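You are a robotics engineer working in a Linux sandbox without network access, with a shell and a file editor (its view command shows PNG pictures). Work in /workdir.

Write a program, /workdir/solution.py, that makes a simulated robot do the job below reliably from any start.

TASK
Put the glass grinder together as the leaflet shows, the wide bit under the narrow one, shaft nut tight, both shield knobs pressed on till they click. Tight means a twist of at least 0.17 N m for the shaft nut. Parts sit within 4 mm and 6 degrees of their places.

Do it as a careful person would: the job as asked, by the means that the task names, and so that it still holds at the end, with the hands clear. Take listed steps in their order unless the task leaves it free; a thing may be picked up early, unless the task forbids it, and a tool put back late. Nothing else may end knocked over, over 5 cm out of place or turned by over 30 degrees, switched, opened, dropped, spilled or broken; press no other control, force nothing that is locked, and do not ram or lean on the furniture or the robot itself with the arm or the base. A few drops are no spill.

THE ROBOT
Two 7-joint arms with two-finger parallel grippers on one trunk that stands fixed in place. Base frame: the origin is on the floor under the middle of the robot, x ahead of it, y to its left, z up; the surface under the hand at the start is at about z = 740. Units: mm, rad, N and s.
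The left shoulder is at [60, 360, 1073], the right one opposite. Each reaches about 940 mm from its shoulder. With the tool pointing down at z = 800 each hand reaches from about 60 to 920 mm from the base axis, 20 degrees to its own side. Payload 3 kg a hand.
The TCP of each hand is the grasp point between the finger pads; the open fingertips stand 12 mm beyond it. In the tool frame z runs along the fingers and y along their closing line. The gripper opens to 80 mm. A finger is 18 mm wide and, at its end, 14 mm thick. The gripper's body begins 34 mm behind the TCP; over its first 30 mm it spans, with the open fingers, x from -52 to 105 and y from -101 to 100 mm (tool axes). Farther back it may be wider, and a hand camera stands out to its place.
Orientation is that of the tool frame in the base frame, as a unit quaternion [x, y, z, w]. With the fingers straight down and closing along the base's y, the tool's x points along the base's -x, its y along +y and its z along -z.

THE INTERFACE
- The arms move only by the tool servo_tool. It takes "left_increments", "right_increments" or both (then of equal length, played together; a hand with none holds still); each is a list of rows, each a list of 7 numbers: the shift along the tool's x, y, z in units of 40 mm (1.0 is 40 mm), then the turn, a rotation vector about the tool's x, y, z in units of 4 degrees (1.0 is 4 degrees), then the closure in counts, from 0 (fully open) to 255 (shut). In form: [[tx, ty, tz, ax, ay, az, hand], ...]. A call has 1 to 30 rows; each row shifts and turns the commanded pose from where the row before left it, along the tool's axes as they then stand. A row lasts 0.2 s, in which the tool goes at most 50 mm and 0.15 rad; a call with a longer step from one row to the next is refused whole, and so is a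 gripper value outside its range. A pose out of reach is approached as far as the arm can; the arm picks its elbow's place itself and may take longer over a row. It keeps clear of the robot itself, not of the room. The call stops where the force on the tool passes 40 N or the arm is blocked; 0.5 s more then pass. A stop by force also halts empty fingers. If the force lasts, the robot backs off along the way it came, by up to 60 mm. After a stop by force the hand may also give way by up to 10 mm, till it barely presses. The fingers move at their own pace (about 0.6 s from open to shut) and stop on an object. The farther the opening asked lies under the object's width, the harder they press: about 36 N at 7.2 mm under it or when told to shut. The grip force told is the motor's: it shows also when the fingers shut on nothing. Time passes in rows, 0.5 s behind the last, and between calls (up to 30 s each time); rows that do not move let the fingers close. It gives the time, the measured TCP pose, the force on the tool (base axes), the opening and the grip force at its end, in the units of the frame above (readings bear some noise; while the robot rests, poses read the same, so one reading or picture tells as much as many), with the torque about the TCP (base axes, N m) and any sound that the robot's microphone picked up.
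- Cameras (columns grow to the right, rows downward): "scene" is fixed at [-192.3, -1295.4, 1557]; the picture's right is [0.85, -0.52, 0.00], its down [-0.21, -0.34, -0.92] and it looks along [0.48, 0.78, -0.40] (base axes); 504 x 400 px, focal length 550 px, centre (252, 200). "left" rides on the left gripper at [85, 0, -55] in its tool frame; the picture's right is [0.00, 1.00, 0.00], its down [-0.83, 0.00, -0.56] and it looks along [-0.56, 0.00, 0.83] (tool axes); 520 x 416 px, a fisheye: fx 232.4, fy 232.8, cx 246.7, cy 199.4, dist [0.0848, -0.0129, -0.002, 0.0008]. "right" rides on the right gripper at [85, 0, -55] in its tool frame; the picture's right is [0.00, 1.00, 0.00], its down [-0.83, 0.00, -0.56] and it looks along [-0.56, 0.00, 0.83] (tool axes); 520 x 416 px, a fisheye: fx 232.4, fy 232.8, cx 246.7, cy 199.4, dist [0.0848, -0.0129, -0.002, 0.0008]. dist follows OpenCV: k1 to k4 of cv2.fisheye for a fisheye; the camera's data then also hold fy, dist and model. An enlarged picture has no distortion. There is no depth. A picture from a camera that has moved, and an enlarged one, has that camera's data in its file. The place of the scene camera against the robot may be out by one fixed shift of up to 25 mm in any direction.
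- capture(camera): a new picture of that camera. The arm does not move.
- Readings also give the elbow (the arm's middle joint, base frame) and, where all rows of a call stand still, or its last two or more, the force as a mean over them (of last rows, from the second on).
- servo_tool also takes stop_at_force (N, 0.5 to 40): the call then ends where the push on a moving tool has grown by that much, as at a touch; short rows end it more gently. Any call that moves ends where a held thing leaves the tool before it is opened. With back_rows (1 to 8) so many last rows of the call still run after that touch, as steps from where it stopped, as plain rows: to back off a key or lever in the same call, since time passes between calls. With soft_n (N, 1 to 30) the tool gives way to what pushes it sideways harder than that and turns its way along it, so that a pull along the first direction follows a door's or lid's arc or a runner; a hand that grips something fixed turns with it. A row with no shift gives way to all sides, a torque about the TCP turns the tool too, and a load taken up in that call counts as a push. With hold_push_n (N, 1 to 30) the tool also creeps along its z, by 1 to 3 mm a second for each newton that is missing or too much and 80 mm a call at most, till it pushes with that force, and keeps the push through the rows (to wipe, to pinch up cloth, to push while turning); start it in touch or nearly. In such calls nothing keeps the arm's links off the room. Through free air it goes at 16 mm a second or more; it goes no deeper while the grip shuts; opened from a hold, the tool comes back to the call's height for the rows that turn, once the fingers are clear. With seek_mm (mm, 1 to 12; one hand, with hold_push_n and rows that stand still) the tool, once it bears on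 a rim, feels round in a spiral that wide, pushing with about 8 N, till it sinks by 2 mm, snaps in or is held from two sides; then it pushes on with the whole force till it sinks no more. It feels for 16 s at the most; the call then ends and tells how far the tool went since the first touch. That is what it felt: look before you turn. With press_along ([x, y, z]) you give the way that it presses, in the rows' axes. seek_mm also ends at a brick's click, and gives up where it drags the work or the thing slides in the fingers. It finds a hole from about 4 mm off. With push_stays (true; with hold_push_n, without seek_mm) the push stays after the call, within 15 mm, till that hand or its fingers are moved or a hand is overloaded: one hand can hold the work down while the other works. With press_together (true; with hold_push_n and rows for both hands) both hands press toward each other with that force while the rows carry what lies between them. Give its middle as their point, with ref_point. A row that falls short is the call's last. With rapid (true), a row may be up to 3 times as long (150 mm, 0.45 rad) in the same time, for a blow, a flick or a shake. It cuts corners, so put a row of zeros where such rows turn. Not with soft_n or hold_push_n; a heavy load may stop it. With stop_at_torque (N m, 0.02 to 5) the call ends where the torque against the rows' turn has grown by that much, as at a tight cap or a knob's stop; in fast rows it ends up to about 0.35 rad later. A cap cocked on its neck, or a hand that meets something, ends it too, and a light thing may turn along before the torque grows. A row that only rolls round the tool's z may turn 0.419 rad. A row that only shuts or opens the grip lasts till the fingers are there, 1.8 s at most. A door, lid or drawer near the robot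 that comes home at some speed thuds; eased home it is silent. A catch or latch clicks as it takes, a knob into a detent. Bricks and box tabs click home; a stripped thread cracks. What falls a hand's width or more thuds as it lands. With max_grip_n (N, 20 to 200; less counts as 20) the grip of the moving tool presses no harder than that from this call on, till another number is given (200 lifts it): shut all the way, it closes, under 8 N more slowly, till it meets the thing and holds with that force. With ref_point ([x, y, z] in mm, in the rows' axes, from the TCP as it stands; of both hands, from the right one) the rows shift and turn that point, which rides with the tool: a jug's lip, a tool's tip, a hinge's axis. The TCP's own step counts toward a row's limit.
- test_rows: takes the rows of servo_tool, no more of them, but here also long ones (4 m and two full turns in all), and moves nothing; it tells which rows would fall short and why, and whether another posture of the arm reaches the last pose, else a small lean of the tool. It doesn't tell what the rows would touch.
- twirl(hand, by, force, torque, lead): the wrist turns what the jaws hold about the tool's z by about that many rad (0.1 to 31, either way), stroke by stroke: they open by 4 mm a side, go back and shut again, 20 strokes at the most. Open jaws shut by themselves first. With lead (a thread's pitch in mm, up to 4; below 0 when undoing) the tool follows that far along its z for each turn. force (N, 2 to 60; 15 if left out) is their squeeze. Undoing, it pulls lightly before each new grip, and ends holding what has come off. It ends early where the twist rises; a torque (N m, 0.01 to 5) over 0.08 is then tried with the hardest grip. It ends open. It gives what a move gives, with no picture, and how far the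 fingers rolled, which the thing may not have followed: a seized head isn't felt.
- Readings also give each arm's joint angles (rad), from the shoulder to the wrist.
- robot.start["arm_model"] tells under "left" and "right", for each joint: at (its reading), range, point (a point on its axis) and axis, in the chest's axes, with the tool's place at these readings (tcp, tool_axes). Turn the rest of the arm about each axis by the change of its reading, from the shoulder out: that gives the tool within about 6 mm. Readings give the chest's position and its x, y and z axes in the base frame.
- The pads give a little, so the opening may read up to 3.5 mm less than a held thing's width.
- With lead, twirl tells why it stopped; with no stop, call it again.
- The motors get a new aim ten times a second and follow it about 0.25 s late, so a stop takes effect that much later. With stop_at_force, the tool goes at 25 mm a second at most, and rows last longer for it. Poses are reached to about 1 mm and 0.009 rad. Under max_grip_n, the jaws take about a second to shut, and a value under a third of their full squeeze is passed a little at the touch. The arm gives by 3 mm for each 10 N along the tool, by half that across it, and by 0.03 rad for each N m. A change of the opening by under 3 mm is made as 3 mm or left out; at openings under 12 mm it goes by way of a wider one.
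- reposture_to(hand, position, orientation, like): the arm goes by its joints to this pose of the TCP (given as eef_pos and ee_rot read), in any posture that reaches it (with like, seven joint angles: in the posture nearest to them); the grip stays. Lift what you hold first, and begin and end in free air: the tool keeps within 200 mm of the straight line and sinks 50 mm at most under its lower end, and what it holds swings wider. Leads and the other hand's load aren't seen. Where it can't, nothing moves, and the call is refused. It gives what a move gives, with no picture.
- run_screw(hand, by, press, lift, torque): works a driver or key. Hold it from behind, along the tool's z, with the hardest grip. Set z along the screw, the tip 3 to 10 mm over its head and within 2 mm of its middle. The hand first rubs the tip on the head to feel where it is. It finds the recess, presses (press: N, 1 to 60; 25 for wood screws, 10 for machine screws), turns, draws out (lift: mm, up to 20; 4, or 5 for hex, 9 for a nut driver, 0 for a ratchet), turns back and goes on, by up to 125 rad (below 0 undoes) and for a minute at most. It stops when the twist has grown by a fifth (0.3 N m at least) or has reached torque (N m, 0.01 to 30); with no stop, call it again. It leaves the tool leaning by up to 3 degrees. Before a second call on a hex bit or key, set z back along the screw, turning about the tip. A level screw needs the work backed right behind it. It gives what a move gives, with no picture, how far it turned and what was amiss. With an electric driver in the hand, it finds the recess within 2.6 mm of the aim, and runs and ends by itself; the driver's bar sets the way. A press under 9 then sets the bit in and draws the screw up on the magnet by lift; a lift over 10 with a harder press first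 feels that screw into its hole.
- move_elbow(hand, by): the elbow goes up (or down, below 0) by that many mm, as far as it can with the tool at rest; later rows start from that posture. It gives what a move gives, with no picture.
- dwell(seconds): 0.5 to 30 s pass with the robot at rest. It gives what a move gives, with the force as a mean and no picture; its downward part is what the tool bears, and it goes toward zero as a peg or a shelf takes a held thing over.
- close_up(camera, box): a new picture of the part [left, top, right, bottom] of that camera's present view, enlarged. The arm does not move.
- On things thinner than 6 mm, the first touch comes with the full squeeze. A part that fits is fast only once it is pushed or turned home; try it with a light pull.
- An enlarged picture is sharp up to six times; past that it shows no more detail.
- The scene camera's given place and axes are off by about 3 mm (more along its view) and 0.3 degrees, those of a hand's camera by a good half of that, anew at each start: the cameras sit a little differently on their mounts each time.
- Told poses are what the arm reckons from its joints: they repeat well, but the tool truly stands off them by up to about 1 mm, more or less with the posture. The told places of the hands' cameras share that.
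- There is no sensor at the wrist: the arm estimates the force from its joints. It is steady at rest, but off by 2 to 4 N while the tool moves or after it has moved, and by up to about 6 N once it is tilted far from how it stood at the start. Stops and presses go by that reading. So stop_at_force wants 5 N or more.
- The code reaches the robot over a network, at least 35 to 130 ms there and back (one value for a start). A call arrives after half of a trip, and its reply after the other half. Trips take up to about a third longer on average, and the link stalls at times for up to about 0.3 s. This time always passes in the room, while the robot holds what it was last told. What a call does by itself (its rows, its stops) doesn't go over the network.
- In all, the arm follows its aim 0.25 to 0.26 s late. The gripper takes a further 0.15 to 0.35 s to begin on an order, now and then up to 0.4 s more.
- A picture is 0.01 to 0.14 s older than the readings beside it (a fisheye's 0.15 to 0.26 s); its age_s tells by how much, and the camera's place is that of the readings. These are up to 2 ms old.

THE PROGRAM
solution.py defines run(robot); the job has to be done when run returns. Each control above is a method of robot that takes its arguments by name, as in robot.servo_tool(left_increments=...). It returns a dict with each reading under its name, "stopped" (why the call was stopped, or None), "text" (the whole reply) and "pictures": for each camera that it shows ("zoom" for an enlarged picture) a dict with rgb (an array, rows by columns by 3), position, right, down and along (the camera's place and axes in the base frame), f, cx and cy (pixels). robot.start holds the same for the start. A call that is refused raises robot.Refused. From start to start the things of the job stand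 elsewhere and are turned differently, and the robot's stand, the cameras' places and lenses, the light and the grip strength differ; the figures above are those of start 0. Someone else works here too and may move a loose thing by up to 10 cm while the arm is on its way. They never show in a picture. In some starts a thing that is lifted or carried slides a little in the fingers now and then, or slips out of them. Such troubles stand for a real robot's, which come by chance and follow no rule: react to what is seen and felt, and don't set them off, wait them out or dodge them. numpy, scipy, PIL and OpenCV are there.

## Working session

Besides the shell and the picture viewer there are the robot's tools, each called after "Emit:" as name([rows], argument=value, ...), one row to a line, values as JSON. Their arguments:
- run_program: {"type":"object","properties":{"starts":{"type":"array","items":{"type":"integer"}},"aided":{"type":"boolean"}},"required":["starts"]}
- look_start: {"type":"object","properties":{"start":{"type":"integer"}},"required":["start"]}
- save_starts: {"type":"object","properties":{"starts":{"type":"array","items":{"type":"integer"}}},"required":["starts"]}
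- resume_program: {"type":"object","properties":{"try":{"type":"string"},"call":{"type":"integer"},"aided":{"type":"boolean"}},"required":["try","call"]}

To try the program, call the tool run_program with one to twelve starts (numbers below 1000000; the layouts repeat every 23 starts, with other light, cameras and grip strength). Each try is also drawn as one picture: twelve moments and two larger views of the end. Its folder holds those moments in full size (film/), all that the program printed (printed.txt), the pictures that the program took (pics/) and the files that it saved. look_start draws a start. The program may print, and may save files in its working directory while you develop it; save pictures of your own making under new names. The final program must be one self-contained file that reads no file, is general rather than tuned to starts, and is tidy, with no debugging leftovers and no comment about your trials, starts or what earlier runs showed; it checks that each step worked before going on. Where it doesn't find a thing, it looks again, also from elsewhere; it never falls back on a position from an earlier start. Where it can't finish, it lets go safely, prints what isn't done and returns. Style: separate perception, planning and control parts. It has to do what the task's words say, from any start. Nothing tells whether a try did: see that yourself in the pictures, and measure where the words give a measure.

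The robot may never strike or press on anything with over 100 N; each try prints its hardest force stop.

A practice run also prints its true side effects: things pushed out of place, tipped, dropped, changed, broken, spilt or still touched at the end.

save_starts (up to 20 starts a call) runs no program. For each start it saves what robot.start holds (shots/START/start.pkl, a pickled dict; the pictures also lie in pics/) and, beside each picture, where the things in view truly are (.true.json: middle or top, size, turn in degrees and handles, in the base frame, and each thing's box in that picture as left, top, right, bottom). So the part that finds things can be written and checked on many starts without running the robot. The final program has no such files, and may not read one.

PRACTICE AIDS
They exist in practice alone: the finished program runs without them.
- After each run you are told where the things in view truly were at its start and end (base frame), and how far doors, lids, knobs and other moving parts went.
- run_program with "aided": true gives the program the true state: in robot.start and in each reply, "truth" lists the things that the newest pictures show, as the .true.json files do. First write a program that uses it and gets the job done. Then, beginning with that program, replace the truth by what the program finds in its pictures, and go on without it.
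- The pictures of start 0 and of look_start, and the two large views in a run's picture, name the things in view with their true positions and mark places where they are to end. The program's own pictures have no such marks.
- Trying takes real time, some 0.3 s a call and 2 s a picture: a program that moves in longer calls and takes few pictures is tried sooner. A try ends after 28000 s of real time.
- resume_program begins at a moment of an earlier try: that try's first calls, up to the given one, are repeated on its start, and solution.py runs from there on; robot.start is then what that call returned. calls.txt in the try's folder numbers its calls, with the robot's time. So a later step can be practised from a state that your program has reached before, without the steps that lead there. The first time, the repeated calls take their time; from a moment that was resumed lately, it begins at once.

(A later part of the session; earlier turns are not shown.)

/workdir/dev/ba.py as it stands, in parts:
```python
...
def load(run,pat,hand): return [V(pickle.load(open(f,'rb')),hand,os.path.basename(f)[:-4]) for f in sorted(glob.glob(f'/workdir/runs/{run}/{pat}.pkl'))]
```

```bash
cd /workdir; cat src/vision.py
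```

```text
from parts import *

# ======================================================================
# PERCEPTION: pictures, and fitting known shapes to them
# ======================================================================

NOMINAL_MOUNT = shift(85, 0, -55) @ turn(Y, -34.25) @ turn(Z, 90)
TABLE_TINT = np.array([1.0, 0.685, 0.54])
# Ranges of hue (degrees) and saturation after white balance.
COLOURS = {"table": (13, 25, 0.29, 0.64), "red": (-20, 11.5, 0.6, 2), "orange": (11.5, 27, 0.63, 2),
           "yellow": (29, 65, 0.65, 2), "brass": (22, 58, 0.64, 2), "wood": (24.5, 48, 0.36, 0.8),
           "blue": (202, 255, 0.3, 2), "teal": (140, 202, 0.25, 2), "grey": (-99, 400, -1, 0.28)}


def ramp(values, middle, width):
    return np.clip((values - middle) / width + 0.5, 0, 1)


def sample(image, pixels):
    """An image's values at an array of (column, row) points."""
    flat = pixels.reshape(len(pixels), -1, 2).astype(np.float32)
    return cv2.remap(image, flat, None, cv2.INTER_LINEAR).reshape(pixels.shape[:-1] + image.shape[2:])


class Camera:
    """A hand's camera: its lens, its place on the tool and its white balance."""

    def __init__(self, picture):
        self.matrix = np.array([[picture["f"], 0, picture["cx"]], [0, picture["fy"], picture["cy"]], [0, 0, 1]])
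        self.distortion = np.array(picture["dist"], float)
        self.size = np.array(picture["rgb"].shape[1::-1])
        self.mount = NOMINAL_MOUNT.copy()
        self.gain = np.ones(3, np.float32)

    def box(self, tool, centre, radius):
        """The part of the fisheye picture that shows a ball."""
        point = carry(inverse(tool @ self.mount), centre)
        point[2] = max(point[2], 1.0)
        middle = cv2.fisheye.distortPoints((point[:2] / point[2])[None, None], self.matrix, self.distortion)[0, 0]
        half = np.clip(self.matrix[0, 0] * math.atan2(radius, length(point)), 44, 150)
        middle = np.clip(middle, half, self.size - half)
        return [int(value) for value in (*(middle - half), *(middle + half))]

    def balance(self, views):
        """Sets the white balance by the table top."""
        pixels = np.vstack([view.rgb[::8, ::8].reshape(-1, 3) for view in views]).astype(np.float32)
        hue, saturation, _ = cv2.cvtColor(pixels[None], cv2.COLOR_RGB2HSV)[0].T
        table = pixels[(hue < 26) & (saturation > 0.3) & (saturation < 0.7)]
        gain = TABLE_TINT / np.median(table / table[:, :1], axis=0)
        self.gain = (gain / gain.max()).astype(np.float32)


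class View:
    """An enlarged picture, with the pose and the opening of the hand that took it."""

    def __init__(self, picture, position, opening, camera):
        axes = Rotation.from_matrix(np.stack([picture["right"], picture["down"], picture["along"]], 1)).as_matrix()
        self.tool = frame(axes @ NOMINAL_MOUNT[:3, :3].T, position)
        self.hand = (hand_shape(round(opening)), self.tool)
        self.camera, self.rgb = camera, picture["rgb"]
        self.focal, self.middle = picture["f"], np.array([picture["cx"], picture["cy"]]) - 0.5
        self.size = np.array(self.rgb.shape[1::-1])
        self._masks = {}

    @property
    def pose(self):
        return self.tool @ self.camera.mount

    @property
    def eye(self):
        return self.pose[:3, 3]

    def project(self, points):
        local = carry(inverse(self.pose), points)
        return local[..., :2] / np.maximum(local[..., 2:], 1.0) * self.focal + self.middle

    def shows(self, pixels, border=4):
        return ((pixels > border) & (pixels < self.size - 1 - border)).all(-1)

    def scale(self, point):
        """Pixels to the millimetre at a point."""
        return self.focal / max(carry(inverse(self.pose), point)[2], 1.0)

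    def slopes(self):
        """Gradients of the three log channels along the columns and along the rows."""
        image = cv2.GaussianBlur(np.log(self.rgb.astype(np.float32) + 20), (0, 0), 0.9)
        return cv2.Scharr(image, -1, 1, 0) / 32, cv2.Scharr(image, -1, 0, 1) / 32

    def mask(self, colour):
        """How much each pixel has the named colour, from 0 to 1."""
        if colour not in self._masks:
            image = cv2.GaussianBlur(self.rgb.astype(np.float32), (0, 0), 0.7) * self.camera.gain / 255
            hue, saturation, value = cv2.split(cv2.cvtColor(image, cv2.COLOR_RGB2HSV))
            light = value / (np.median(value[::4, ::4]) + 0.02)
            if colour == "black":
                mask = np.maximum(ramp(-light, -0.3, 0.15), ramp(-light, -0.95, 0.3) * ramp(-saturation, -0.3, 0.1))
            elif colour == "white":
                mask = ramp(light, 0.85, 0.3) * ramp(-saturation, -0.22, 0.08)
            else:
                low, high, pale, deep = COLOURS[colour]
                hue = (hue + 40) % 360 - 40
                mask = (ramp(hue, low, 3) * ramp(-hue, -high, 3) * ramp(saturation, pale, 0.08)
                        * ramp(-saturation, -deep, 0.08) * ramp(value, 0.07, 0.06))
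            self._masks[colour] = mask.astype(np.float32)
        return self._masks[colour]

    def in_the_way(self, blockers, centre, radius):
        """Those of the bodies, and the hand itself, that may hide a ball."""
        way, found = self.eye - centre, [self.hand]
        for shape, pose in blockers:
            offset = carry(pose, shape.centre) - centre
            if length(offset - way * np.clip(offset @ way / (way @ way), 0, 1)) < shape.radius + radius:
                found.append((shape, pose))
        return found

    def unhidden(self, points, blockers):
        free = self.shows(self.project(points))
        for shape, pose in blockers:
            own = inverse(pose)
            free[free] = ~shape.hides(carry(own, points[free]), carry(own, self.eye), 1.0)
        return free

    def outline(self, shape, pose, blockers, most):
        """A body's edges as seen here: points, outward ways, weights, which are contours; and the share in sight."""
        points, outward, weights, contour = shape.outline(carry(inverse(pose), self.eye), most)
        points, outward = carry(pose, points), outward @ pose[:3, :3].T
        free = self.unhidden(points, blockers)
        return points[free], outward[free], weights[free], contour[free], weights[free].sum() / (weights.sum() + 1e-9)

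    def normals(self, points, outward):
        """Where edges lie in the picture, and their outward normals there."""
        pixels = self.project(points)
        along = self.project(points + 0.01 * unit(np.cross(outward, self.eye - points))) - pixels
        normals = unit(np.stack([-along[:, 1], along[:, 0]], 1))
        sense = ((self.project(points + 0.01 * outward) - pixels) * normals).sum(1)
        return pixels, normals * np.where(sense < 0, -1, 1)[:, None]

    def nearest_edges(self, pixels, normals, reach):
        """For each pixel: how far along its normal the likeliest edge lies, and that edge's strength."""
        steps = np.arange(-reach - 1, reach + 2, dtype=float)
        tangents = np.stack([-normals[:, 1], normals[:, 0]], 1)
        probes = pixels[:, None] + steps[:, None] * normals[:, None]
        columns, rows = (sum(sample(slope, probes + side * tangents[:, None]) for side in (-2, 0, 2)) / 3
                         for slope in self.slopes)
        across = np.linalg.norm(columns * normals[:, None, :1] + rows * normals[:, None, 1:], axis=2)
        along = np.linalg.norm(columns * tangents[:, None, :1] + rows * tangents[:, None, 1:], axis=2)
        inner = across[:, 1:-1]
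        peaks = (inner >= across[:, :-2]) & (inner > across[:, 2:]) & (inner > 2 * along[:, 1:-1]) & (inner > 0.015)
        merit = peaks * np.sqrt(inner) * np.exp(-0.5 * (steps[1:-1] / (0.6 * reach)) ** 2)
        index, best = np.arange(len(pixels)), merit.argmax(1)
        before, peak, after = (across[index, best + k] for k in range(3))
        offsets = steps[best + 1] + np.clip(0.5 * (before - after) / (before - 2 * peak + after - 1e-9), -0.5, 0.5)
        return offsets, peak * (merit[index, best] > 0)

    def responses(self, colour, spread):
        """Maps for a coarse search, shrunk to suit spread (pixels): edges in 8 ways, the colour's slope, the factor."""
        factor = min(1.0, 1.5 / spread)
        image = cv2.resize(np.log(self.rgb.astype(np.float32) + 20), None, fx=factor, fy=factor,
                           interpolation=cv2.INTER_AREA)
        image = cv2.GaussianBlur(image, (0, 0), 0.7)
        columns, rows = cv2.Scharr(image, -1, 1, 0) / 32, cv2.Scharr(image, -1, 0, 1) / 32
        energy = [np.linalg.norm(columns * math.cos(k * math.pi / 8) + rows * math.sin(k * math.pi / 8), axis=2)
                  for k in range(8)]
        edges = [np.maximum(energy[k] - 1.5 * energy[(k + 4) % 8], 0) for k in range(8)]
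        blur = max(0.6, 0.6 * spread * factor)
        edges = np.array([cv2.GaussianBlur(edge / (edge + 0.06), (0, 0), blur) for edge in edges])
        mask = cv2.resize(self.mask(colour), None, fx=factor, fy=factor, interpolation=cv2.INTER_AREA)
        mask = cv2.GaussianBlur(mask, (0, 0), 1.3 * blur) * 3.3 * blur
        return edges, np.stack([cv2.Scharr(mask, -1, 1, 0), cv2.Scharr(mask, -1, 0, 1)], 2) / 32, factor


def edge_terms(shape, pose, view, blockers, reach):
    """What one picture says about a body: edge points, their shift per mm, their misses (mm) and weights."""
    points, outward, weights, _, _ = view.outline(shape, pose, blockers, 500)
    if len(points) < 4:
        return np.zeros((0, 3)), np.zeros((0, 3)), np.zeros(0), np.zeros(0)
    scale = view.scale(points.mean(0))
    pixels, normals = view.normals(points, outward)
    span = max(2, round(reach * scale))
    offsets, strength = view.nearest_edges(pixels, normals, span)
    pull = np.stack([((view.project(points + 0.01 * axis) - pixels) * normals).sum(1) for axis in np.eye(3)], 1)
    # The samples of one picture share their errors, so together they count for a few only.
    worth = min(1.0, (8 + shape.radius / 4) / weights.sum()) / (0.1 + 0.25 / scale) ** 2
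    weights = worth * weights * strength / (strength + 0.04) / (1 + (offsets / (0.35 * span)) ** 2)
    return points, pull / 0.01 / scale, offsets / scale, weights


def belief(shifts, turns, axes=np.eye(3)):
    """The information matrix of a pose that is known to so many mm and degrees along the given axes."""
    basis = np.kron(np.eye(2), axes)
    return basis @ np.diag(1 / np.array([*shifts, *np.radians(turns)]) ** 2) @ basis.T


FREE = belief((15, 15, 15), (20, 20, 20))
LEVEL = belief((15, 15, 0.7), (0.1, 0.1, 20))


def deviation(pose, reference, centre):
    return np.hstack([carry(pose, centre) - carry(reference, centre), rotvec(pose[:3, :3] @ reference[:3, :3].T)])


def fit(shape, start, views, blockers, trust, reaches):
    """Moves a body from a first guess till its edges meet those in the pictures; reaches are in mm."""
    pose = start
    in_way = [view.in_the_way(blockers, carry(pose, shape.centre), shape.radius) for view in views]
    for reach in reaches:
        centre = carry(pose, shape.centre)
        normal, right = trust.copy(), -trust @ deviation(pose, start, shape.centre)
        for view, hiding in zip(views, in_way):
            points, pull, misses, weights = edge_terms(shape, pose, view, hiding, reach)
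            rows = np.hstack([pull, np.cross(points - centre, pull)])
            normal += rows.T @ (rows * weights[:, None])
            right += rows.T @ (weights * misses)
        pose = nudged(pose, np.linalg.solve(normal, right), centre)
    return pose


def calibrate(camera, things, views):
    """Finds the camera's true place on the tool from things seen all round, and their poses with it."""
    starts = [thing.pose for thing in things]
    mount_trust = belief((2, 2, 2), (0.25, 0.25, 0.25))
    for reach in (5, 4, 3, 3, 2, 2, 1.5, 1.5, 1, 1, 0.7, 0.7):
        size = 6 + 6 * len(things)
        normal, right = np.zeros((size, size)), np.zeros(size)
        normal[:6, :6], right[:6] = mount_trust, -mount_trust @ deviation(camera.mount, NOMINAL_MOUNT, np.zeros(3))
        for k, (thing, start) in enumerate(zip(things, starts)):
            own, shape = slice(6 + 6 * k, 12 + 6 * k), thing.kind.shape
            normal[own, own], right[own] = LEVEL, -LEVEL @ deviation(thing.pose, start, shape.centre)
            others = [(other.kind.shape, other.pose) for other in things if other is not thing]
            for view in views:
                hiding = view.in_the_way(others, thing.centre, shape.radius)
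                points, pull, misses, weights = edge_terms(shape, thing.pose, view, hiding, reach)
                rows, axes = np.zeros((len(points), size)), view.tool[:3, :3]
                rows[:, :6] = -np.hstack([pull @ axes, np.cross(points - view.eye, pull) @ axes])
                rows[:, own] = np.hstack([pull, np.cross(points - thing.centre, pull)])
                normal += rows.T @ (rows * weights[:, None])
                right += rows.T @ (weights * misses)
        step = np.linalg.solve(normal, right).reshape(-1, 6)
        camera.mount = nudged(camera.mount, step[0], camera.mount[:3, 3])
        for thing, own in zip(things, step[1:]):
            thing.pose = nudged(thing.pose, own, thing.centre)


def agreement(kind, pose, views, blockers):
    """How well the pictures bear out a pose, from 0 to 1, by its edges and its colour."""
    met, coloured, seen, inside = 0.0, 0.0, 0.0, 0.0
    centre = carry(pose, kind.shape.centre)
    for view in views:
        hiding = view.in_the_way(blockers, centre, kind.shape.radius)
        points, outward, weights, contour, share = view.outline(kind.shape, pose, hiding, 500)
        if len(points) < 4:
            continue
        scale = view.scale(centre)
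        pixels, normals = view.normals(points, outward)
        slack = 0.6 + 0.25 * scale
        offsets, strength = view.nearest_edges(pixels, normals, max(2, round(2 * slack)))
        weights = weights * share / weights.sum()
        met += weights @ (ramp(strength, 0.025, 0.03) * np.exp(-0.5 * (offsets / slack) ** 2))
        coloured += (weights * contour) @ sample(view.mask(kind.colour), pixels - normals * (0.8 * scale + 1))
        seen, inside = seen + share, inside + weights @ contour
    return met / max(seen, 0.35 * len(views)) * (0.35 + 0.65 * min(1.0, coloured / (inside + 1e-9) / kind.coloured))


def scan(kind, poses, offsets, views, blockers, step):
    """A coarse score for each of the poses at each of the offsets."""
    scores, seen = np.zeros((len(poses), len(offsets))), np.zeros((len(poses), 1))
    centre = carry(poses[0], kind.shape.centre)
    for view in views:
        edges, slope, factor = view.responses(kind.colour, step * view.scale(centre))
        hiding = view.in_the_way(blockers, centre, kind.shape.radius)
        own = inverse(view.pose)
        moves = (offsets @ own[:3, :3].T).astype(np.float32)
        for k, pose in enumerate(poses):
            points, outward, weights, contour, share = view.outline(kind.shape, pose, hiding, 70 + kind.shape.radius)
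            if len(points) < 4:
                continue
            normals = view.normals(points, outward)[1]
            ways = np.round(np.arctan2(normals[:, 1], normals[:, 0]) * 8 / math.pi).astype(int) % 8
            local = carry(own, points).astype(np.float32) + moves[:, None]
            pixels = (local[..., :2] / local[..., 2:] * view.focal + view.middle + 0.5) * factor
            column, row = np.clip(pixels, 0, np.array(edges.shape[:0:-1]) - 1).astype(int).transpose(2, 0, 1)
            fall = np.clip(-(slope[row, column] * normals).sum(2), -0.3, 1.0)
            scores[k] += share * (edges[ways, row, column] + 0.7 * fall * contour) @ weights / weights.sum()
            seen[k] += share
    return scores / np.maximum(seen, 0.35 * len(views))


def patch(radius, step, *axes):
    """Offsets that fill a disc or a ball spanned by the axes."""
    ticks = np.arange(-math.ceil(radius / step), math.ceil(radius / step) + 1) * step
    grid = np.array(list(itertools.product(ticks, repeat=len(axes))))
    return grid[np.linalg.norm(grid, axis=1) <= radius + step / 2] @ np.array(axes)


def search(kind, poses, offsets, views, blockers, step, trust, tries):
    """The best of the poses and offsets, fitted to the pictures, and its agreement."""
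    scores = scan(kind, poses, offsets, views, blockers, step)
    tried, best = [], (0.0, poses[0])
    for flat_index in np.argsort(-scores, axis=None)[:400]:
        k, j = divmod(flat_index, len(offsets))
        guess = moved(poses[k], offsets[j])
        apart = [kind.gap(guess, other) for other in tried]
        if any(distance < 2.2 * step and math.radians(angle) * kind.shape.radius < 3 * step for distance, angle in apart):
            continue
        tried.append(guess)
        reaches = np.geomspace(1.5 * step, 0.7, 7)
        pose = fit(kind.shape, guess, views, blockers, trust, reaches)
        best = max(best, (agreement(kind, pose, views, blockers), pose), key=lambda found: found[0])
        if len(tried) == tries:
            break
    return best[1], best[0]


def lying_turns(kind, step):
    """The turns in which a thing can rest on a level top, so close that its rim moves by about a step."""
    count = 4 * math.ceil(2 * math.pi * kind.shape.radius / (2 * step) / 4)
    turns = []
    for lie in kind.lies:
        kept = []
        for yaw in np.arange(count) * 360 / count:
            pose = turn(Z, yaw) @ lie
            if not kept or kind.gap(pose, kept[0])[1] > 1.0:
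                kept.append(pose)
            else:
                break
        turns += kept
    return turns
```

```bash
cd /workdir; cat src/survey.py; cat dev/t10.py dev/data.py dev/lib1.py dev/e2.py dev/build.py
```

```text
from vision import *

# ======================================================================
# PERCEPTION: what stands where on the table
# ======================================================================


class Scene:
    """The things found so far, and the part of the table top that they may stand on."""

    def __init__(self):
        self.things = []
        self.low, self.high = np.array([240.0, -560.0]), np.array([1200.0, 1000.0])

    def add(self, kind, pose):
        self.things.append(Thing(kind, pose))
        return self.things[-1]

    def of_kind(self, kind):
        return [thing for thing in self.things if thing.kind is kind]

    def bodies(self, *left_out):
        return [(thing.kind.shape, thing.pose) for thing in self.things if thing not in left_out]

    def floors(self, points, *left_out):
        """The height of the top on which something would lie at each point."""
        heights = np.full(len(points), TABLE)
        for thing in self.things:
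            if thing.kind.bears and thing not in left_out:
                low, high = thing.kind.shape.boxes[0]
                top = carry(thing.pose, (0, 0, high[2]))[2]
                own = carry(inverse(thing.pose), np.column_stack([points[:, :2], np.full(len(points), top)]))
                over = ((own[:, :2] > low[:2]) & (own[:, :2] < high[:2])).all(1)
                heights[over] = np.maximum(heights[over], top)
        return heights

    def cells(self, step):
        ticks = [np.arange(low, high, step) for low, high in zip(self.low, self.high)]
        return np.stack([*np.meshgrid(*ticks, indexing="ij"), np.full([len(t) for t in ticks], TABLE)], -1)


def votes(points, colour, views, blockers):
    """For each point: the share of the pictures that show the colour there."""
    values = []
    for view in views:
        pixels = view.project(points)
        values.append(sample(view.mask(colour), pixels) * view.shows(pixels))
    active = np.max(values, axis=0) > 0.5
    free = np.array([view.unhidden(points[active], [view.hand, *blockers]) for view in views])
    result = np.zeros(points.shape[:-1])
    result[active] = (np.array(values)[:, active] * free).sum(0) / (free.sum(0) + 0.5)
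    return result


def find_walls(scene, views):
    """Bounds the table by where its colour ends, and stands walls at its far and left edges."""
    cells = scene.cells(8.0)
    top = votes(cells, "table", views, []) > 0.4
    for axis in (0, 1):
        ticks = np.moveaxis(cells[..., axis], axis, 0)[:, 0][top.sum(1 - axis) >= 12]
        scene.high[axis] = ticks.max()
    far, left = scene.high
    walls = Shape(200).box((far, far + 200), (-1500, left + 200), (0, 2500), weight=0)
    walls.box((-500, far), (left, left + 200), (0, 2500), weight=0)
    scene.add(Kind("walls", walls.box((240, far), (-1500, left), (TABLE - 200, TABLE), weight=0), ""), np.eye(4))


def likely_spots(scene, kind, views, rise, *left_out):
    """Where the colour of a thing gathers in about its size, rise above the tops; the likeliest first."""
    size = min(kind.shape.radius / 3, np.sort(np.ptp(kind.shape.bounds, axis=0))[1] / 2)
    step = min(10.0, max(3.0, size / 3))
    cells = scene.cells(step)
    if kind.shape.radius < 60:
        cells[..., 2] = scene.floors(cells.reshape(-1, 3), *left_out).reshape(cells.shape[:2])
    cells[..., 2] += rise
    shares = votes(cells, kind.colour, views, scene.bodies(*left_out))
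    blobs = cv2.GaussianBlur(shares, (0, 0), size / step) - 0.7 * cv2.GaussianBlur(shares, (0, 0), 3 * size / step)
    reach = 2 * round(2 * size / step) + 1
    peaks = (blobs == cv2.dilate(blobs, np.ones((reach, reach)))) & (blobs > max(0.03, 0.2 * blobs.max()))
    return cells[peaks][np.argsort(-blobs[peaks])]


def best_views(views, spot, radius, blockers, count):
    """The pictures that show most of a ball, and largest."""
    probes = spot + ring(8) * radius * 0.7
    merits = [view.unhidden(probes, [view.hand, *blockers]).mean() ** 2 * view.scale(spot) for view in views]
    return [views[k] for k in np.argsort(merits)[::-1][:count] if merits[k] > 0.2 * max(merits)]


def find_lying(scene, kind, spot, within, views, *left_out):
    """The pose in which a thing best rests near a spot, and how well the pictures agree with it."""
    step = max(1.2 + kind.shape.radius / 40, within / 10)
    floors = [TABLE]
    if kind.shape.radius < 100:
        floors = np.unique(scene.floors(spot + patch(within, within / 2, X, Y), *left_out).round())
    poses = [kind.resting(lie, *spot[:2], floor) for lie in lying_turns(kind, step) for floor in floors]
    trust = belief((15, 15, 1.5), (3, 3, 20))
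    return search(kind, poses, patch(within, step, X, Y), views, scene.bodies(*left_out), step, trust, 4)


def collides(scene, kind, pose, *left_out):
    """Would the thing be sunk into another one there?"""
    return any(clearance(kind.shape, pose, thing.kind.shape, thing.pose, 1.0) < -4.5
               or (thing.kind is kind and kind.gap(pose, thing.pose)[0] < 10)
               for thing in scene.things if thing not in left_out)


def find_candidates(scene, kind, views, rise, count, *left_out):
    """Poses in which the pictures may show a thing, with their agreement; the best first."""
    found = []
    for spot in likely_spots(scene, kind, views, rise, *left_out)[:count]:
        near = best_views(views, spot, kind.shape.radius, scene.bodies(*left_out), 4)
        if near:
            pose, score = find_lying(scene, kind, spot, 6 + kind.shape.radius * 0.4, near, *left_out)
            if not collides(scene, kind, pose, *left_out):
                found.append((pose, score))
    return sorted(found, key=lambda candidate: -candidate[1])
from data import *
import time
cv2.setNumThreads(1)
for s in map(int,sys.argv[2:]):
    run=f'{sys.argv[1]}_start{s}';C=cams(run);V=views(run,'v*',C)
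    for h in C: C[h].balance([v for v in V if v.side==h])
    t0=time.time();sc=Scene();find_walls(sc,V);print(s,'walls',sc.high,round(time.time()-t0,1))
    T=truth(s)
    def rep(k,c,t0):
        tr=[t for t in T if KINDS[t['name']] is k];p=c[0][0] if c else np.eye(4);ce=carry(p,k.shape.centre)
        d=min((np.array(ce-t['centre']) for t in tr),key=length) if tr else ce
        print('  ',k.name,'BAD' if tr and length(d)>6 else '',d.round(1),round(heading(p[:3,0])),round(angle_between(p[:3,2],Z)),[round(float(q),2) for _,q in c],'%.1fs'%(time.time()-t0))
    for k,rise,n in ((LEAFLET,130,1),(HOUSING,70,2),(loaded(BOARD,'wood'),14,2),(loaded(RACK,'yellow'),50,2),(TRAY,4,2),(SHIELD,3,4),(GRID,3,3),(GRID,3,3),(FENCE,7,3),(SEAL,6,3),(FILLER,9,3),(SPONGE,12,4),(WIDE_BIT,12,6),(NARROW_BIT,12,6),(NUT,7,6),(KNOB,7,6),(KNOB,7,6)):
        t0=time.time();c=find_candidates(sc,k,V,rise,n);rep(k,c,t0)
        if not c: continue
        p=c[0][0];hold=[h for h in LOADS if h.name==k.name]
        if hold:
            sc.add(hold[0],p)
            for kk,o in LOADS[hold[0]]: sc.add(kk,p@shift(*o))
        else: sc.add(k,p)
        if k is TRAY:
            calibrate(C['left'],sc.of_kind(HOUSING)+sc.of_kind(TRAY),[v for v in V if v.side=='left'])
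            calibrate(C['right'],sc.of_kind(BOARD)+sc.of_kind(POST),[v for v in V if v.side=='right'])
    cv2.imwrite(f'/tmp/s{s}.png',np.hstack([overlay(V[i],sc.bodies()[1:]) for i in (2,3,9)]))
import sys,pickle,glob,json,os; sys.path.insert(0,'/workdir/src')
import numpy as np
np.set_printoptions(precision=2,suppress=True,linewidth=170)
def truth(s):
    out={}
    for c in ['scene','left','right']:
        for t in json.load(open(f'/workdir/shots/{s%23}/pics/000_{c}.true.json'))['things']: out[(t['name'],tuple(t['centre']))]=t
    return list(out.values())
from survey import *
def cams(run):
    c=pickle.load(open(f'/workdir/runs/{run}/cams.pkl','rb')) if os.path.exists(f'/workdir/runs/{run}/cams.pkl') else pickle.load(open('/workdir/shots/0/start.pkl','rb'))['pictures']
    return {h:Camera(dict(c[h],rgb=np.zeros((416,520,3)))) for h in ('left','right')}
def views(run,pat,C):
    out=[]
    for f in sorted(glob.glob(f'/workdir/runs/{run}/{pat}.pkl')):
        p,rd,h=pickle.load(open(f,'rb'))[:3];v=View(p,rd[h+'_eef_pos'],rd[h+'_grip_width'],C[h]);v.name=os.path.basename(f)[:-4];v.side=h;out.append(v)
    return out
def overlay(v,things,scale=1,blockers=(),gamma=.75):
    im=cv2.resize((255*(v.rgb[:,:,::-1]/255.)**gamma).astype(np.uint8),None,fx=scale,fy=scale,interpolation=cv2.INTER_CUBIC)
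    for shape,pose in things:
        P,o,w,c,sh=v.outline(shape,pose,[v.hand,*blockers],700)
        for (a,b),ww in zip((v.project(P)+0.5)*scale,w): cv2.circle(im,(int(a),int(b)),1 if scale>1.2 else 0,(0,255,0) if ww>.3 else (255,128,0),-1)
    return np.ascontiguousarray(im[::-1,::-1])
def montage(ims,cols,size=None,out='/tmp/m.png'):
    if size: ims=[cv2.resize(i,(size,size),interpolation=cv2.INTER_AREA) for i in ims]
    ims=list(ims)
    while len(ims)%cols: ims.append(ims[0]*0)
    cv2.imwrite(out,np.vstack([np.hstack(ims[i:i+cols]) for i in range(0,len(ims),cols)]))
KINDS={'grinder housing':HOUSING,'shaft seal':SEAL,'wide grinding bit':WIDE_BIT,'narrow grinding bit':NARROW_BIT,'wick sponge':SPONGE,'filler block':FILLER,'straight fence':FENCE,'wide splash guard':WIDE_GUARD,'narrow splash guard':NARROW_GUARD,'work grid':GRID,'eye shield':SHIELD,'water tray':TRAY,'shield post':POST}
import pickle
np.set_printoptions(precision=2,suppress=True,linewidth=170)
MOUNT=frame(Rotation.from_matrix(np.array([[0,1,0],[-.8253,0,-.5647],[-.5647,0,.8253]]).T).as_matrix(),(85,0,-55.2))
class Bot:
    def __init__(s,robot):
        s.r=robot; s.last=robot.start; s.g={'left':0,'right':0}
        s.K={h:Kinematics(robot.start,h) for h in s.g}
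    def pose(s,h): return frame(Rotation.from_quat(s.last[h+'_ee_rot']).as_matrix(),s.last[h+'_eef_pos'])
    def q(s,h): return np.array(s.last[h+'_joint angles'])
    def send(s,h,path,**k):
        cur=s.pose(h);rows=[]
        for p in path:
            d=inverse(cur)@p;rows.append([float(v) for v in (*(d[:3,3]/40),*(np.degrees(rotvec(d[:3,:3]))/4),s.g[h])]);cur=p
        for i in range(0,len(rows),30):
            s.last=s.r.servo_tool(**{h+'_increments':rows[i:i+30]},**k)
            if s.last['stopped']: break
        return s.last
    def move(s,h,T,dwell=0.7):
        q,room=s.K[h].solve([T])
        if room[0]<0.05: print('unreachable',h,T[:3,3],room); return False
        s.send(h,sweep(s.pose(h),T,yaw_change(s.K[h],s.q(h),q[0])))
        if s.last['stopped']: print('stopped',s.last['stopped'])
        if dwell: s.last=s.r.dwell(seconds=dwell)
        if gap(s.pose(h),T)[0]>3: print('err',h,gap(s.pose(h),T),s.q(h),q[0])
        return True
    def line(s,h,T,step=40,**k): return s.send(h,straight(s.pose(h),T,step),**k)
    def grip(s,h,w,**k):
        s.g[h]=float(np.clip(255*(1-w/80.1),0,255));s.last=s.r.servo_tool(**{h+'_increments':[[0,0,0,0,0,0,s.g[h]]]},**k);return s.last
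    def shot(s,h,name,box=None):
        r=s.r.capture(camera=h) if box is None else s.r.close_up(camera=h,box=box)
        pic=r['pictures'][h if box is None else 'zoom']
        pickle.dump((pic,{k:v for k,v in s.last.items() if k.startswith(h)},h),open(name+'.pkl','wb'))
        return pic
    def zoom(s,h,name,P,rad):
        Q=carry(inverse(s.pose(h)@MOUNT),P);r=np.hypot(*Q[:2])+1e-9;t=np.arctan2(r,Q[2]);k=[0.0848,-0.0129,-0.002,0.0008]
        u,v=np.array([246.7,199.4])+232.5*t*(1+k[0]*t**2+k[1]*t**4+k[2]*t**6+k[3]*t**8)*Q[:2]/r
        w=max(43,232*np.arctan(rad/length(Q)))
        return s.shot(h,name,[int(max(0,u-w)),int(max(0,v-w)),int(min(520,u+w)),int(min(416,v+w))])
    def view(s,h,name,P,rad,dist,az,lean):
        T=tool_pose((0,0,0),az,lean);c=T@MOUNT
        if not s.move(h,moved(T,np.array(P,float)-c[:3,2]*dist-c[:3,3])): return False
        s.zoom(h,name,P,rad);return True
def run(robot):
    b=Bot(robot)
    pickle.dump({k:v for k,v in robot.start.items() if k!='pictures'},open('start.pkl','wb'))
    park={'left':tool_pose((380,480,1120)),'right':tool_pose((380,-480,1120))}
    k=0
    truth={}
    for h,o,st in (('right','left',[(380,-330),(380,-100),(540,-210),(540,20),(690,-100),(690,-330)]),('left','right',[(380,130),(380,380),(540,250),(690,130),(690,380),(560,540)])):
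        b.move(o,park[o],dwell=0)
        for x,y in st:
            b.move(h,tool_pose((x+85,y,1085)),dwell=0.5)
            b.shot(h,'v%02d'%k,[115,5,379,269]); b.shot(h,'w%02d'%k); k+=1
    pickle.dump({c:{k:v for k,v in p.items() if k!='rgb'} for c,p in robot.start['pictures'].items()},open('cams.pkl','wb'))
import sys,re
mods=sys.argv[1:]
out=[]
for m in mods:
    s=open(m).read()
    s=re.sub(r'^from (geom|kin|parts|vision|survey|plan|control|job|space|scene) import \*\n','',s,flags=re.M)
    out.append(s.strip('\n'))
open('/workdir/solution.py','w').write('\n\n\n'.join(out)+'\n')
```

View /workdir/start0/pics/000_scene.png

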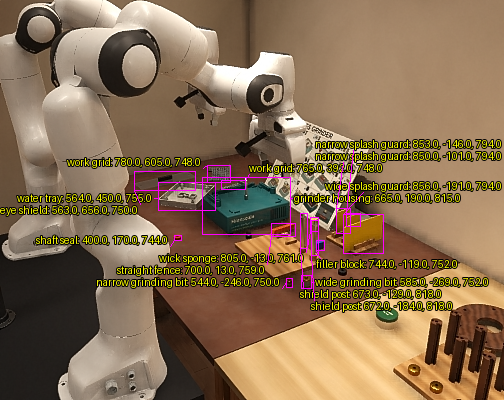

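```bash
cd /workdir; ls runs runs/009_start0 runs/005_start0 pics | head -220 | tr '\n' ' '; cat lay2.py; python3 - <<'E'
import json
print(json.dumps(json.load(open('shots/0/pics/000_left.true.json')))[:2500])
E
```

```text
pics:  runs: 003_start0 004_start0 005_start0 006_start0 007_start0 008_start0 009_start0 010_start0 010_start1 010_start10 010_start11 010_start2 010_start3 010_start4 010_start5 010_start6 010_start7 010_start8 010_start9  runs/005_start0: G0.pkl G0.png G0_0.pkl G0_0.png G1.pkl G1.png G1_0.pkl G1_0.png G2.pkl G2.png G2_0.pkl G2_0.png G3.pkl G3.png G3_0.pkl G3_0.png H0.pkl H0.png H0_0.pkl H0_0.png H0_1.pkl H0_1.png H0_2.pkl H0_2.png H0_3.pkl H0_3.png H0_4.pkl H0_4.png H1.pkl H1.png H1_0.pkl H1_0.png H1_1.pkl H1_1.png H1_2.pkl H1_2.png H1_3.pkl H1_3.png H1_4.pkl H1_4.png H2.pkl H2.png H2_0.pkl H2_0.png H2_1.pkl H2_1.png H2_2.pkl H2_2.png H2_3.pkl H2_3.png H2_4.pkl H2_4.png H3.pkl H3.png H4.pkl H4.png H4_0.pkl H4_0.png H4_1.pkl H4_1.png H4_2.pkl H4_2.png H4_3.pkl H4_3.png H4_4.pkl H4_4.png H5.pkl H5.png S0.pkl S0.png S0_0.pkl S0_0.png S0_1.pkl S0_1.png S1.pkl S1.png S1_0.pkl S1_0.png S1_1.pkl S1_1.png S2.pkl S2.png S2_0.pkl S2_0.png S2_1.pkl S2_1.png S3.pkl S3.png S3_0.pkl S3_0.png S3_1.pkl S3_1.png T0.pkl T0.png T0_0.pkl T0_0.png T0_1.pkl T0_1.png T1.pkl T1.png T1_0.pkl T1_0.png T1_1.pkl T1_1.png T2.pkl T2.png T2_0.pkl T2_0.png T2_1.pkl T2_1.png T3.pkl T3.png T3_0.pkl T3_0.png T3_1.pkl T3_1.png calls.txt film film.png pics printed.txt solution.py  runs/009_start0: B0.pkl B0_0.pkl B0_1.pkl B0_2.pkl B1.pkl B1_0.pkl B1_1.pkl B1_2.pkl B2.pkl B2_0.pkl B2_1.pkl B2_2.pkl B3.pkl B3_0.pkl B3_1.pkl B3_2.pkl B4.pkl B4_0.pkl B4_1.pkl B4_2.pkl Fl0_0.pkl Fl0_2.pkl Fl16_0.pkl Fl16_2.pkl Fl40_0.pkl Fl40_2.pkl Fl80_0.pkl Fl80_2.pkl Fr0_0.pkl Fr0_2.pkl Fr16_0.pkl Fr16_2.pkl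 Fr40_0.pkl Fr40_2.pkl Fr80_0.pkl Fr80_2.pkl G0.pkl G0_0.pkl G1.pkl G1_0.pkl G2.pkl G2_0.pkl G3.pkl G3_0.pkl H0.pkl H0_0.pkl H0_1.pkl H0_2.pkl H0_3.pkl H0_4.pkl H1.pkl H1_0.pkl H1_1.pkl H1_2.pkl H1_3.pkl H1_4.pkl H2.pkl H2_0.pkl H2_1.pkl H2_2.pkl H2_3.pkl H2_4.pkl H3.pkl H3_0.pkl H3_1.pkl H3_2.pkl H3_3.pkl H3_4.pkl H4.pkl H4_0.pkl H4_1.pkl H4_2.pkl import json,sys,pickle,collections
import numpy as np
D=collections.defaultdict(list)
for s in range(23):
    things={}
    for c in ['scene','left','right']:
        for t in json.load(open(f'shots/{s}/pics/000_{c}.true.json'))['things']:
            things[(t['name'],tuple(t['centre']))]=t
    for k in sorted(things):
        t=things[k]
        D[t['name']].append((s,*[int(v) for v in t['centre']],int(t['yaw']),t['tilt']))
for n,v in D.items():
    print(n); print('  ',' '.join('%d:(%d,%d,%d|%d,%d)'%x for x in v))
{"time_s": 0.0, "things": [{"name": "grinder housing", "centre": [665.0, 190.0, 815.0], "size": [240.0, 190.0, 150.0], "yaw": -1.0, "tilt": 0, "foot_top_z": [740.0, 890.0], "box": [127, 95, 259, 240]}, {"name": "water tray", "centre": [564.0, 450.0, 755.0], "size": [180.0, 150.0, 30.0], "yaw": 41.0, "tilt": 0, "foot_top_z": [740.0, 770.0], "box": [281, 32, 410, 176]}, {"name": "work grid", "centre": [765.0, 392.0, 748.0], "size": [89.0, 150.0, 17.0], "yaw": 8.0, "tilt": 0, "foot_top_z": [740.0, 757.0], "box": [267, 180, 341, 228]}, {"name": "work grid", "centre": [780.0, 605.0, 748.0], "size": [89.0, 150.0, 17.0], "yaw": -29.0, "tilt": 0, "foot_top_z": [740.0, 757.0], "box": [356, 179, 418, 237]}, {"name": "shaft seal", "centre": [400.0, 170.0, 744.0], "size": [24.0, 24.0, 8.0], "yaw": -33.0, "tilt": 0, "foot_top_z": [740.0, 747.0], "box": [170, -3, 189, 16]}, {"name": "wide grinding bit", "centre": [585.0, -269.0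, 752.0], "size": [25.0, 25.0, 25.0], "yaw": 155.0, "tilt": 0, "foot_top_z": [740.0, 765.0], "box": [4, 134, 20, 150]}, {"name": "narrow grinding bit", "centre": [544.0, -246.0, 750.0], "size": [17.0, 17.0, 20.0], "yaw": 91.0, "tilt": 0, "foot_top_z": [740.0, 760.0], "box": [7, 117, 19, 130]}, {"name": "wick sponge", "centre": [805.0, -13.0, 761.0], "size": [24.0, 16.0, 42.0], "yaw": -162.0, "tilt": 0, "foot_top_z": [740.0, 782.0], "box": [115, 213, 132, 233]}, {"name": "filler block", "centre": [744.0, -119.0, 752.0], "size": [24.0, 16.0, 25.0], "yaw": 79.0, "tilt": 90, "foot_top_z": [740.0, 764.0], "box": [72, 191, 86, 206]}, {"name": "straight fence", "centre": [700.0, 13.0, 759.0], "size": [110.0, 12.0, 24.0], "yaw": -161.0, "tilt": 10, "foot_top_z": [738.0, 781.0], "box": [98, 158, 139, 205]}, {"name": "wide splash guard", "centre": [856.0, -191.0, 794.0], "size": [160.0, 3.0, 85.0], "yaw": 3.0, "tilt": 2, "foot_top_z": [752.0, 837.0], "box": [41, 209, 87, 279]}, {"name": "narrow splash guard", "centre": [850.0, -101.0, 794.0], "size": [56.0, 3.0, 85.0], "yaw": 3.0, "tilt": 2, "foot_top_z": [752.0, 837.0], "box": [78, 229, 104, 268]}, {"name": "shield post", "centre": [673.0, -129.0, 818.0], "size": [18.0, 18.0, 128.0], "yaw": -91.0, "tilt": 0, "foot_top_z": [754.0, 882.0], "box": [25, 173, 62, 208]}, {"name": "narrow splash guard", "centre": [853.0, -146.0, 794.0], "size": [56.0, 3.0, 85.0], "yaw": 3.0, "tilt": 2, "foot_top_z": [752.0, 837.0], "box": [64, 228, 87, 266]}, {"name": "shield post", "centre": [672.0, -184.0, 818.0], "size": [18.0
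```

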